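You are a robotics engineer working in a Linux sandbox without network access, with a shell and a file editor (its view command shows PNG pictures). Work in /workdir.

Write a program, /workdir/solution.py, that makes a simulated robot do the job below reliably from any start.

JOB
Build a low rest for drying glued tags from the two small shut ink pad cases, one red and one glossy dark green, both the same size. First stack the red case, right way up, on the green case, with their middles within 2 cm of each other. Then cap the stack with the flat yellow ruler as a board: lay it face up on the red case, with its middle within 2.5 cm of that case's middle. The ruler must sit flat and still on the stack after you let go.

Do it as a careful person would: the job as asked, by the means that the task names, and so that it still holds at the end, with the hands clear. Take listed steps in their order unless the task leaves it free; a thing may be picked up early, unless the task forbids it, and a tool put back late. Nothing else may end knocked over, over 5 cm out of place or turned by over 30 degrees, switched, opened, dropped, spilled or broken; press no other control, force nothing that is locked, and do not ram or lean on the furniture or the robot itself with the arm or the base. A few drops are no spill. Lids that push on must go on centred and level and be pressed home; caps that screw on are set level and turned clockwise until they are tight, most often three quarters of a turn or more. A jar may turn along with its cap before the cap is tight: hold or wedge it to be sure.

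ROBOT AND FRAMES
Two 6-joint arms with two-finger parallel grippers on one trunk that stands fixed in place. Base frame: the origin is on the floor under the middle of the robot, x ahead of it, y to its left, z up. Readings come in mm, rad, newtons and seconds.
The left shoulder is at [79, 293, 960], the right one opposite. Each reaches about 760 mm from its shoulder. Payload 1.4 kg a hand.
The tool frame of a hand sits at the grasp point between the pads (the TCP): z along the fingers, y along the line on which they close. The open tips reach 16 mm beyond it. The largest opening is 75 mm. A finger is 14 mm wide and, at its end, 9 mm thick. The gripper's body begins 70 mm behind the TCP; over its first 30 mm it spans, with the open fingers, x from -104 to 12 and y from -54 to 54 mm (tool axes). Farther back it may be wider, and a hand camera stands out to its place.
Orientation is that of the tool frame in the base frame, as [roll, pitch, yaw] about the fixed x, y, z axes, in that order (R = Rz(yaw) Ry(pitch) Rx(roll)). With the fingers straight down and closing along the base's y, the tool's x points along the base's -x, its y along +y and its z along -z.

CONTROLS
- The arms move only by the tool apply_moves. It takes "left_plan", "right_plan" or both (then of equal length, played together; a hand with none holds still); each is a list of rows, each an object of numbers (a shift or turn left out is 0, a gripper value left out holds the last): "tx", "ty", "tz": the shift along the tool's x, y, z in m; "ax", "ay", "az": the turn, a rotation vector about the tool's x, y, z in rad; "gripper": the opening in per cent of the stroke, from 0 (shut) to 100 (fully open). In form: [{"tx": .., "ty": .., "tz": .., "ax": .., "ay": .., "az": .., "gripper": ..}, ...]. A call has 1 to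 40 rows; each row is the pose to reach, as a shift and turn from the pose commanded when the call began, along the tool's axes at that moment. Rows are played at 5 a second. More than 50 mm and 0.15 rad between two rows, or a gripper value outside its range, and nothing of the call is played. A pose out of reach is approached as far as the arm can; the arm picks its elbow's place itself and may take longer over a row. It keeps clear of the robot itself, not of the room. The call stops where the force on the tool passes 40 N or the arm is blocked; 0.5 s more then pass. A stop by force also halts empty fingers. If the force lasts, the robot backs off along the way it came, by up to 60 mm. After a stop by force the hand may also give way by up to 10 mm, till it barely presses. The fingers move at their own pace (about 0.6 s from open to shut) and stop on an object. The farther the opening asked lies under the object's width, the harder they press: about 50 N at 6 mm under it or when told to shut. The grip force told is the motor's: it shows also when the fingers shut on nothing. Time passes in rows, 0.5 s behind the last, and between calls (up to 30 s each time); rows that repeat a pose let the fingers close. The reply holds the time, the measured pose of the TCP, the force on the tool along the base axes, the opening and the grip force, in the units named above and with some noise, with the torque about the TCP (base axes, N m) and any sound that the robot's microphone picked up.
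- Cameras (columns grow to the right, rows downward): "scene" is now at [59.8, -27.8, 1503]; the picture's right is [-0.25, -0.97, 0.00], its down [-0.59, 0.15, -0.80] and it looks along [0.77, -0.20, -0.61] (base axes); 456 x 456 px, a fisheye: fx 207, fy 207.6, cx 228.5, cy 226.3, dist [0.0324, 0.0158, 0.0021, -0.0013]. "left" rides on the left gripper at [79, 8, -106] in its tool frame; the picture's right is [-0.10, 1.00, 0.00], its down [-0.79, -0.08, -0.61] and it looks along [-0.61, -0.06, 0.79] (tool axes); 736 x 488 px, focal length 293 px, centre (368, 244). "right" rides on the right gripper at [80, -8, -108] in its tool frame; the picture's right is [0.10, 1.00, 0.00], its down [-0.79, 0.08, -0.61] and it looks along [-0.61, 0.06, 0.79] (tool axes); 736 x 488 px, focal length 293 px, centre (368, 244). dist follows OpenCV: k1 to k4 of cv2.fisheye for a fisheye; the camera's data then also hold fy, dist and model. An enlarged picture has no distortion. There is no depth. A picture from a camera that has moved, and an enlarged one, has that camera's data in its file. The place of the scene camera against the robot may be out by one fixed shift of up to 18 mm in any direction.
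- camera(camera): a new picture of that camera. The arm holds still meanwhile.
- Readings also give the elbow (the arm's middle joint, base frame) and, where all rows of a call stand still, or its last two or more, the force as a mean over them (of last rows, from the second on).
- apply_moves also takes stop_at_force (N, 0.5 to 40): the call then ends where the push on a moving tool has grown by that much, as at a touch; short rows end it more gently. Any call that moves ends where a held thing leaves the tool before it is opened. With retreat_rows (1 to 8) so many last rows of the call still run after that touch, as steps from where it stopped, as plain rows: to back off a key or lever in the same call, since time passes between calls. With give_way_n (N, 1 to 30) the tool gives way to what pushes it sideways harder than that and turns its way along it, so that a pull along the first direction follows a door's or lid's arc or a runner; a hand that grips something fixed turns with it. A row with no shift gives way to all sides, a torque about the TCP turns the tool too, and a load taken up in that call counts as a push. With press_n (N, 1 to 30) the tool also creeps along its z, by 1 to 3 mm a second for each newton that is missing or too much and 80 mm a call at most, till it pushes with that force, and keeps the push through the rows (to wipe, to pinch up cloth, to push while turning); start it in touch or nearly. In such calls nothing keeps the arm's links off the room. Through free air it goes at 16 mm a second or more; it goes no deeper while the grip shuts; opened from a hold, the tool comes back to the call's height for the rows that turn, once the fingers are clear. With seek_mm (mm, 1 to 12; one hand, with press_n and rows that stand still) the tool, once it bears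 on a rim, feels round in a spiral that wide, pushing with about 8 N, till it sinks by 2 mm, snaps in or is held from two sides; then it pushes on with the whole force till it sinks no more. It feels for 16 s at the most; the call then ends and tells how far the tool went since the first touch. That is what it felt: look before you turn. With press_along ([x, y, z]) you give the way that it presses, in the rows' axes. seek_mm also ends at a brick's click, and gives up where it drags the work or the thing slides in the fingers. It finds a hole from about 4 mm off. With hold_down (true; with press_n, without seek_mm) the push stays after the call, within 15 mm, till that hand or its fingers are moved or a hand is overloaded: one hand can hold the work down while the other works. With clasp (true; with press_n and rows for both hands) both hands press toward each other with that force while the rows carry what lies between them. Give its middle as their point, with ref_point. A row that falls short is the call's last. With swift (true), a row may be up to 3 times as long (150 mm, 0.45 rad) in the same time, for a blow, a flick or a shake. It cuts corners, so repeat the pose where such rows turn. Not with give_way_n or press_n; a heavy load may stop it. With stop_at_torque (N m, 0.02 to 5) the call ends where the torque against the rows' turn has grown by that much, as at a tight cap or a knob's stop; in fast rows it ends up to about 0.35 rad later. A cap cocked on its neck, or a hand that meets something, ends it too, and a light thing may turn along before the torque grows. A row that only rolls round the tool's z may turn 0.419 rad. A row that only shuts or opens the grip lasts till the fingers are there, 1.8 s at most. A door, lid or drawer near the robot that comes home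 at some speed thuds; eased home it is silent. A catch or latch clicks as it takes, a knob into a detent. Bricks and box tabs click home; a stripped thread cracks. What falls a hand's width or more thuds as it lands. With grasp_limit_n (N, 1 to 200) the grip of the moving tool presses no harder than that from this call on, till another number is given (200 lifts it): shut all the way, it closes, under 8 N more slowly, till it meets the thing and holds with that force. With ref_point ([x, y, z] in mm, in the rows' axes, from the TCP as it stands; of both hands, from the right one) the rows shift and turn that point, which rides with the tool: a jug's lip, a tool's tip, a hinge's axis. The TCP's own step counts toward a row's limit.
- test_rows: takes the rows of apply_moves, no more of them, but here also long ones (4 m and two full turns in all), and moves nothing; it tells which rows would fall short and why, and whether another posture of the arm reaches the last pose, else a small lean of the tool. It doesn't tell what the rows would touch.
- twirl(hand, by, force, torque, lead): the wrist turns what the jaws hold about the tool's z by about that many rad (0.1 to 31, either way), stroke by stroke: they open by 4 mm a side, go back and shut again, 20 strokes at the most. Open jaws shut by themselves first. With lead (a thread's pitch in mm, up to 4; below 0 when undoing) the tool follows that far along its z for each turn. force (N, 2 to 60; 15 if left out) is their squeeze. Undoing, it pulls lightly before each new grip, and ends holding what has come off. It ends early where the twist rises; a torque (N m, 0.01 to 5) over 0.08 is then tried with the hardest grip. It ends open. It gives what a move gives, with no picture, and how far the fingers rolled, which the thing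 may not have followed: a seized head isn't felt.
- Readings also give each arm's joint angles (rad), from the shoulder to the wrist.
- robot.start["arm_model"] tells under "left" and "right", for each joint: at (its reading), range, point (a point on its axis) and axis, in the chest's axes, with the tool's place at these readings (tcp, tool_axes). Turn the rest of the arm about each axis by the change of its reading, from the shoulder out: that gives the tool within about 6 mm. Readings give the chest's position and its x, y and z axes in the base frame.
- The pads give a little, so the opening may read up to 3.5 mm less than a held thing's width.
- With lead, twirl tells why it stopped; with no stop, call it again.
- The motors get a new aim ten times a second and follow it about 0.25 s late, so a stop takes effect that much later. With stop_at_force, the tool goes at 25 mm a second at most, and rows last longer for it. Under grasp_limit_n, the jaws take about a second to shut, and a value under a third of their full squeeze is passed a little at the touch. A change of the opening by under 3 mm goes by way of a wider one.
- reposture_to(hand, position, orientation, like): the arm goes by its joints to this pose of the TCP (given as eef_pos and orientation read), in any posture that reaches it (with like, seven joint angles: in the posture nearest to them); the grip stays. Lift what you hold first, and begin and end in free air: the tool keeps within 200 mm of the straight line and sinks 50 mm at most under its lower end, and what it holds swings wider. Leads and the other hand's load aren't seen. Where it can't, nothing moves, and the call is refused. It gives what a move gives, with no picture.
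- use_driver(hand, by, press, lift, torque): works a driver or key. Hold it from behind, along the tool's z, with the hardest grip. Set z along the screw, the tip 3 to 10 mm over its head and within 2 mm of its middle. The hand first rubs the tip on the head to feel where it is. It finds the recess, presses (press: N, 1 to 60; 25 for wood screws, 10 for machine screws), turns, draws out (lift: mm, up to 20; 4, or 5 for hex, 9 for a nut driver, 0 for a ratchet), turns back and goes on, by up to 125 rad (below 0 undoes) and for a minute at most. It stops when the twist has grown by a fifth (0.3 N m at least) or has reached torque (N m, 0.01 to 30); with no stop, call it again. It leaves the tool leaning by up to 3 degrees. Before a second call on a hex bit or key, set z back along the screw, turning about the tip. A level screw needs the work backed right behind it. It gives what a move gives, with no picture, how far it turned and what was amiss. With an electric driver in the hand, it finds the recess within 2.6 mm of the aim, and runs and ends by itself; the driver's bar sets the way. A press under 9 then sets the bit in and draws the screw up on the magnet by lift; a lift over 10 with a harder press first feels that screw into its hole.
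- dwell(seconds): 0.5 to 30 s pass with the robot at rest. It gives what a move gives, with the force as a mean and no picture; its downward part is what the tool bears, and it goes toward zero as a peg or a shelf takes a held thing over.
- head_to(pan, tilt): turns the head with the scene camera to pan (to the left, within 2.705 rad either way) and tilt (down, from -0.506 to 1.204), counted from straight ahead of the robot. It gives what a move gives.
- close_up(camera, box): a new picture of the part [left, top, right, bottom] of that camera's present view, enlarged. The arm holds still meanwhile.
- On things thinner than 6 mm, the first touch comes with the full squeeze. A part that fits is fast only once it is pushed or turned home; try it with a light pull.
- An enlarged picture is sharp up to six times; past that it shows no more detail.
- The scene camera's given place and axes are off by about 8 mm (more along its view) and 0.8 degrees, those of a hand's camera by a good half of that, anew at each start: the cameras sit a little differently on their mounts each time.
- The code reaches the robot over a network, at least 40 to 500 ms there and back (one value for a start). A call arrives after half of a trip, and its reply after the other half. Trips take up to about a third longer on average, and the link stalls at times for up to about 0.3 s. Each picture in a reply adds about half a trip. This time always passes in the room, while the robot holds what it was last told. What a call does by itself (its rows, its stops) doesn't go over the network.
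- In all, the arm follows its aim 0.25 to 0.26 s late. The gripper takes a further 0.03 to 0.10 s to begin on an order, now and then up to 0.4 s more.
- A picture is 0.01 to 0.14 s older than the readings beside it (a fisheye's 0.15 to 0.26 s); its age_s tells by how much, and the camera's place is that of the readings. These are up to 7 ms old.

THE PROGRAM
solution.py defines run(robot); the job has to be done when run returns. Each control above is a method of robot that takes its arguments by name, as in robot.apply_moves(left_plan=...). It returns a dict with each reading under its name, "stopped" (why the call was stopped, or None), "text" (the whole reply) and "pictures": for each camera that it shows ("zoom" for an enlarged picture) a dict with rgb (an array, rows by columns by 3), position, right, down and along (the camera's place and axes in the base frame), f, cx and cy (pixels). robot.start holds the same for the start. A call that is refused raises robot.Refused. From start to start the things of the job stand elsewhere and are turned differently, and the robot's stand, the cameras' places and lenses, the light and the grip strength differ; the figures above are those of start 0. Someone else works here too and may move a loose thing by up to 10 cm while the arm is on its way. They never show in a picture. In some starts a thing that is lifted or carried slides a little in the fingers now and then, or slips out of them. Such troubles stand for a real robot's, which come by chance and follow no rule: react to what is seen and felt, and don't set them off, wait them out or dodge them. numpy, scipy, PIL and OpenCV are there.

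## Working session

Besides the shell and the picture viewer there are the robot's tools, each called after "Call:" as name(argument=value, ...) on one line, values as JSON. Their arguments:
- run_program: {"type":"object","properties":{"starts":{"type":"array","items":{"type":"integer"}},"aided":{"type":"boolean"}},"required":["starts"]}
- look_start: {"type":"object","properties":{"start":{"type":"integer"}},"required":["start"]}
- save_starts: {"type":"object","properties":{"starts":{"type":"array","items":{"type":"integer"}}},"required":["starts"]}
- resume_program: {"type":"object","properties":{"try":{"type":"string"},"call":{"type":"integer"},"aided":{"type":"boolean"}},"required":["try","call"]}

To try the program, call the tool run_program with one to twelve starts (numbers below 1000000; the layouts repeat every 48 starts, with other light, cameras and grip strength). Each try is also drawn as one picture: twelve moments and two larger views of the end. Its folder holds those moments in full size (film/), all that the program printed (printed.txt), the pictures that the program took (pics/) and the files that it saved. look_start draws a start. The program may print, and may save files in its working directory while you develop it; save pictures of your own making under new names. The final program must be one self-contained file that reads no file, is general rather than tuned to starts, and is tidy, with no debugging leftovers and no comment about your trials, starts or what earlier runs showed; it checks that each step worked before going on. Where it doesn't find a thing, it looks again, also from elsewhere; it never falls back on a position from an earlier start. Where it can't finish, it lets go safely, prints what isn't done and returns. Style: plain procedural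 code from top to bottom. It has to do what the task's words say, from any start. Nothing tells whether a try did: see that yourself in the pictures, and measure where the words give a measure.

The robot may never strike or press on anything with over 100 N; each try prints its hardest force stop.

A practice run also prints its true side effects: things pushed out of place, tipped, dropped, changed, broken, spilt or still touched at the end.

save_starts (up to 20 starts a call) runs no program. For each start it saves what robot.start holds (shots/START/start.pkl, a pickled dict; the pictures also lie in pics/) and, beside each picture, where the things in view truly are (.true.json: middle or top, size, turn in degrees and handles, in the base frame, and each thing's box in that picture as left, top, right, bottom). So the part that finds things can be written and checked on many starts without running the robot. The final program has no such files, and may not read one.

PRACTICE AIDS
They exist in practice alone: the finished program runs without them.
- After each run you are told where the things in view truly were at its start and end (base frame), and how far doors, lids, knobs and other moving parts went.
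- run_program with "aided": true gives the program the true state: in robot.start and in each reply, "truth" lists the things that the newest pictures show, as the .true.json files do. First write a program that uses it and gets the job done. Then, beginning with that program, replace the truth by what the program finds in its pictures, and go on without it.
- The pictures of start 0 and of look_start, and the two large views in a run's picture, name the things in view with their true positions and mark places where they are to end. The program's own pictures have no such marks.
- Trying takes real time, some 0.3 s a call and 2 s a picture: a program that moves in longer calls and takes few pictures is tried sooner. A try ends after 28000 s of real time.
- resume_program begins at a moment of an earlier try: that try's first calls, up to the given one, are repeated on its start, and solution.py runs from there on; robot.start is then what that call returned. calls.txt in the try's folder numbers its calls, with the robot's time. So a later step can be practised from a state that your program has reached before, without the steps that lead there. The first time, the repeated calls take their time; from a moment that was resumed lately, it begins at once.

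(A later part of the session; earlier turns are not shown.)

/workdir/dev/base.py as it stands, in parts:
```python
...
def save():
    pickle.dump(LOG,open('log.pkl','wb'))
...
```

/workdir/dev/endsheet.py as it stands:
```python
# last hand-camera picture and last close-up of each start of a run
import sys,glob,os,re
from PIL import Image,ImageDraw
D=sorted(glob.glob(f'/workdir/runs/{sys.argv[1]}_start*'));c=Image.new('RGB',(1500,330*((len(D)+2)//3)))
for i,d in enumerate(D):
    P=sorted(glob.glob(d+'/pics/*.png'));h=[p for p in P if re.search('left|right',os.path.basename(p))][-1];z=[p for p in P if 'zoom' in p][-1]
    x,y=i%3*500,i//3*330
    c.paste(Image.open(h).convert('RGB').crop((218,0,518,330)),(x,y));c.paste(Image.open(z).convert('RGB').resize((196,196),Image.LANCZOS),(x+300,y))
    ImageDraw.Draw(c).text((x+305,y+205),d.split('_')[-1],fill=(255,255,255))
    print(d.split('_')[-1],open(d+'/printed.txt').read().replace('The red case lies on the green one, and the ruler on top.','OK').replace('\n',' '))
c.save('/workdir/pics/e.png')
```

View /workdir/pics/s.png

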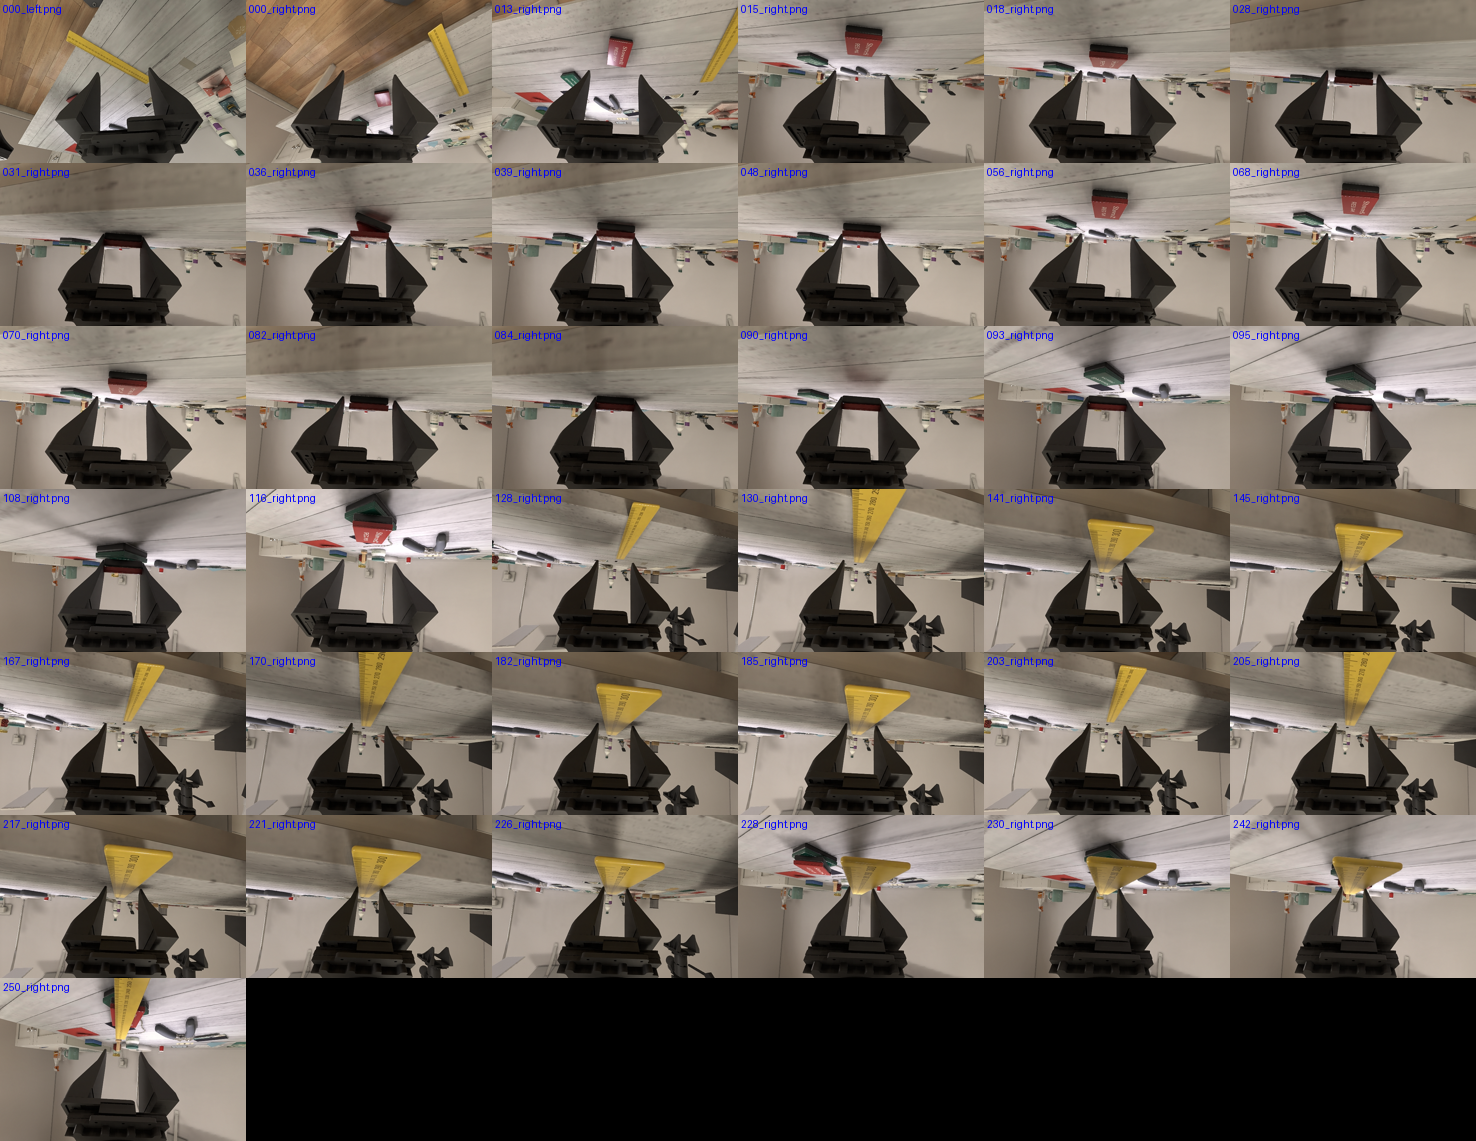

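```bash
cd /workdir; awk '{d=$2-p;p=$2; if($1>=108 && $1<=200) printf "%s:%s%.1f ",$1,($4=="apply_moves"?"":substr($4,1,3)),d}' runs/037_start544/calls.txt; echo;  awk '{d=$2-p;p=$2; if($1>=14 && $1<=50) printf "%s:%s%.1f ",$1,($4=="apply_moves"?"":substr($4,1,3)),d}' runs/037_start544/calls.txt; echo; cat runs/037_start544/pics/182_right.json; python -c "
from PIL import Image
F=['141','145','182','185','217','221']
c=Image.new('RGB',(1440,1080))
for i,f in enumerate(F):
    c.paste(Image.open(f'runs/037_start544/pics/{f}_right.png').convert('RGB').crop((255,160,495,280)).resize((720,360),Image.LANCZOS),(i%2*720,i//2*360))
c.save('pics/s.png')"; grep -h "STOPPED" runs/0[23]*/notes.txt | sed 's/^\[[0-9]*\] //' | cut -c1-100 | sort | uniq -c
```

```text
108:cam0.1 109:2.7 110:cam0.1 111:1.8 112:1.0 113:1.0 114:1.0 115:1.0 116:1.0 117:1.0 118:1.0 119:1.0 120:cam0.1 121:clo0.7 122:2.3 123:cam0.1 124:1.3 125:1.0 126:1.4 127:2.3 128:2.0 129:1.0 130:1.0 131:1.4 132:1.6 133:4.6 134:1.0 135:hea1.1 136:cam0.1 137:clo0.2 138:clo0.3 139:clo0.5 140:clo0.5 141:5.0 142:1.2 143:cam0.1 144:2.7 145:cam0.1 146:1.7 147:1.1 148:1.0 149:1.0 150:1.0 151:1.0 152:1.0 153:1.0 154:1.0 155:1.0 156:cam0.1 157:clo0.8 158:1.0 159:cam0.1 160:1.3 161:1.8 162:1.0 163:1.1 164:1.4 165:1.6 166:4.6 167:1.2 168:hea1.1 169:cam0.2 170:clo0.1 171:clo0.3 172:clo0.6 173:clo0.8 174:5.0 175:1.3 176:cam0.1 177:2.7 178:cam0.1 179:1.7 180:1.0 181:1.0 182:1.0 183:1.0 184:1.0 185:1.1 186:1.0 187:1.0 188:1.0 189:cam0.1 190:clo0.5 191:2.5 192:cam0.1 193:1.2 194:1.0 195:1.4 196:1.8 197:cam0.2 198:3.0 199:cam0.1 200:3.1 
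14:4.1 15:cam0.1 16:1.9 17:1.0 18:1.0 19:1.0 20:1.0 21:1.0 22:1.0 23:1.0 24:cam0.1 25:3.0 26:cam0.1 27:1.3 28:1.0 29:1.4 30:1.2 31:cam0.1 32:1.6 33:cam0.1 34:1.3 35:1.0 36:1.1 37:1.0 38:1.0 39:1.0 40:1.0 41:cam0.1 42:1.6 43:1.6 44:1.0 45:1.0 46:1.5 47:1.6 48:cam0.1 49:5.0 50:hea1.1 
{"position": [258.3, -50.9, 791.9], "right": [-0.8038, 0.5944, 0.0225], "down": [0.0564, 0.0385, 0.9976], "along": [0.5922, 0.8032, -0.0645], "f": 292.7, "cx": 368.0, "cy": 244.0, "age_s": 0.045}      2 STOPPED stopped in row 1 (left hand): the held thing left the tool; the commanded pose is now the me
      2 STOPPED stopped in row 10 (left hand): the held thing left the tool; the commanded pose is now the m
      3 STOPPED stopped in row 10 (right hand): the held thing left the tool; the commanded pose is now the 
      2 STOPPED stopped in row 11 (left hand): the held thing left the tool; the commanded pose is now the m
      1 STOPPED stopped in row 13 (left hand): the held thing left the tool; the commanded pose is now the m
      3 STOPPED stopped in row 13 (right hand): the held thing left the tool; the commanded pose is now the 
      1 STOPPED stopped in row 2 (right hand): the held thing left the tool; the commanded pose is now the m
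      5 STOPPED stopped in row 4 (right hand): the held thing left the tool; the commanded pose is now the m
      3 STOPPED stopped in row 6 (left hand): the held thing left the tool; the commanded pose is now the me
      5 STOPPED stopped in row 6 (right hand): the held thing left the tool; the commanded pose is now the m
      1 STOPPED stopped in row 7 (right hand): the held thing left the tool; the commanded pose is now the m
      1 STOPPED stopped in row 8 (right hand): the held thing left the tool; the commanded pose is now the m
      1 STOPPED stopped in row 9 (right hand): the held thing left the tool; the commanded pose is now the m
```

View /workdir/pics/s.png

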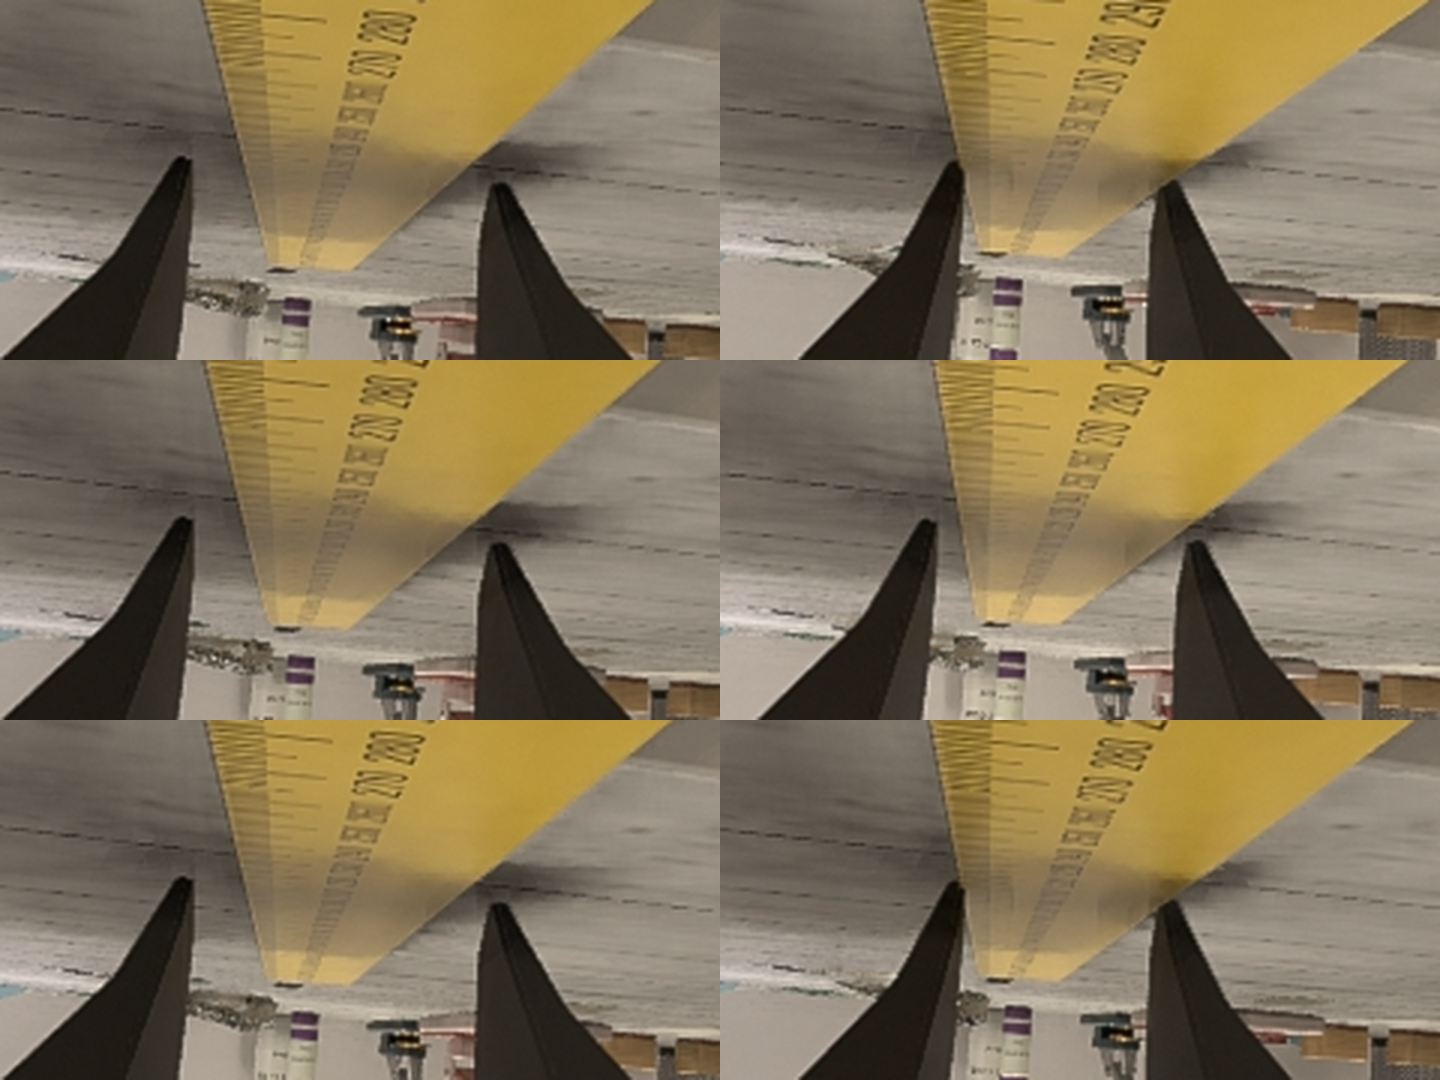

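```bash
cd /workdir; python dev/endsheet.py 037 >/dev/null; python -c "
from PIL import Image
im=Image.open('/workdir/pics/e.png');im.resize((1125,990),Image.LANCZOS).save('/workdir/pics/e37.png')"
```

```text
(no output)
```

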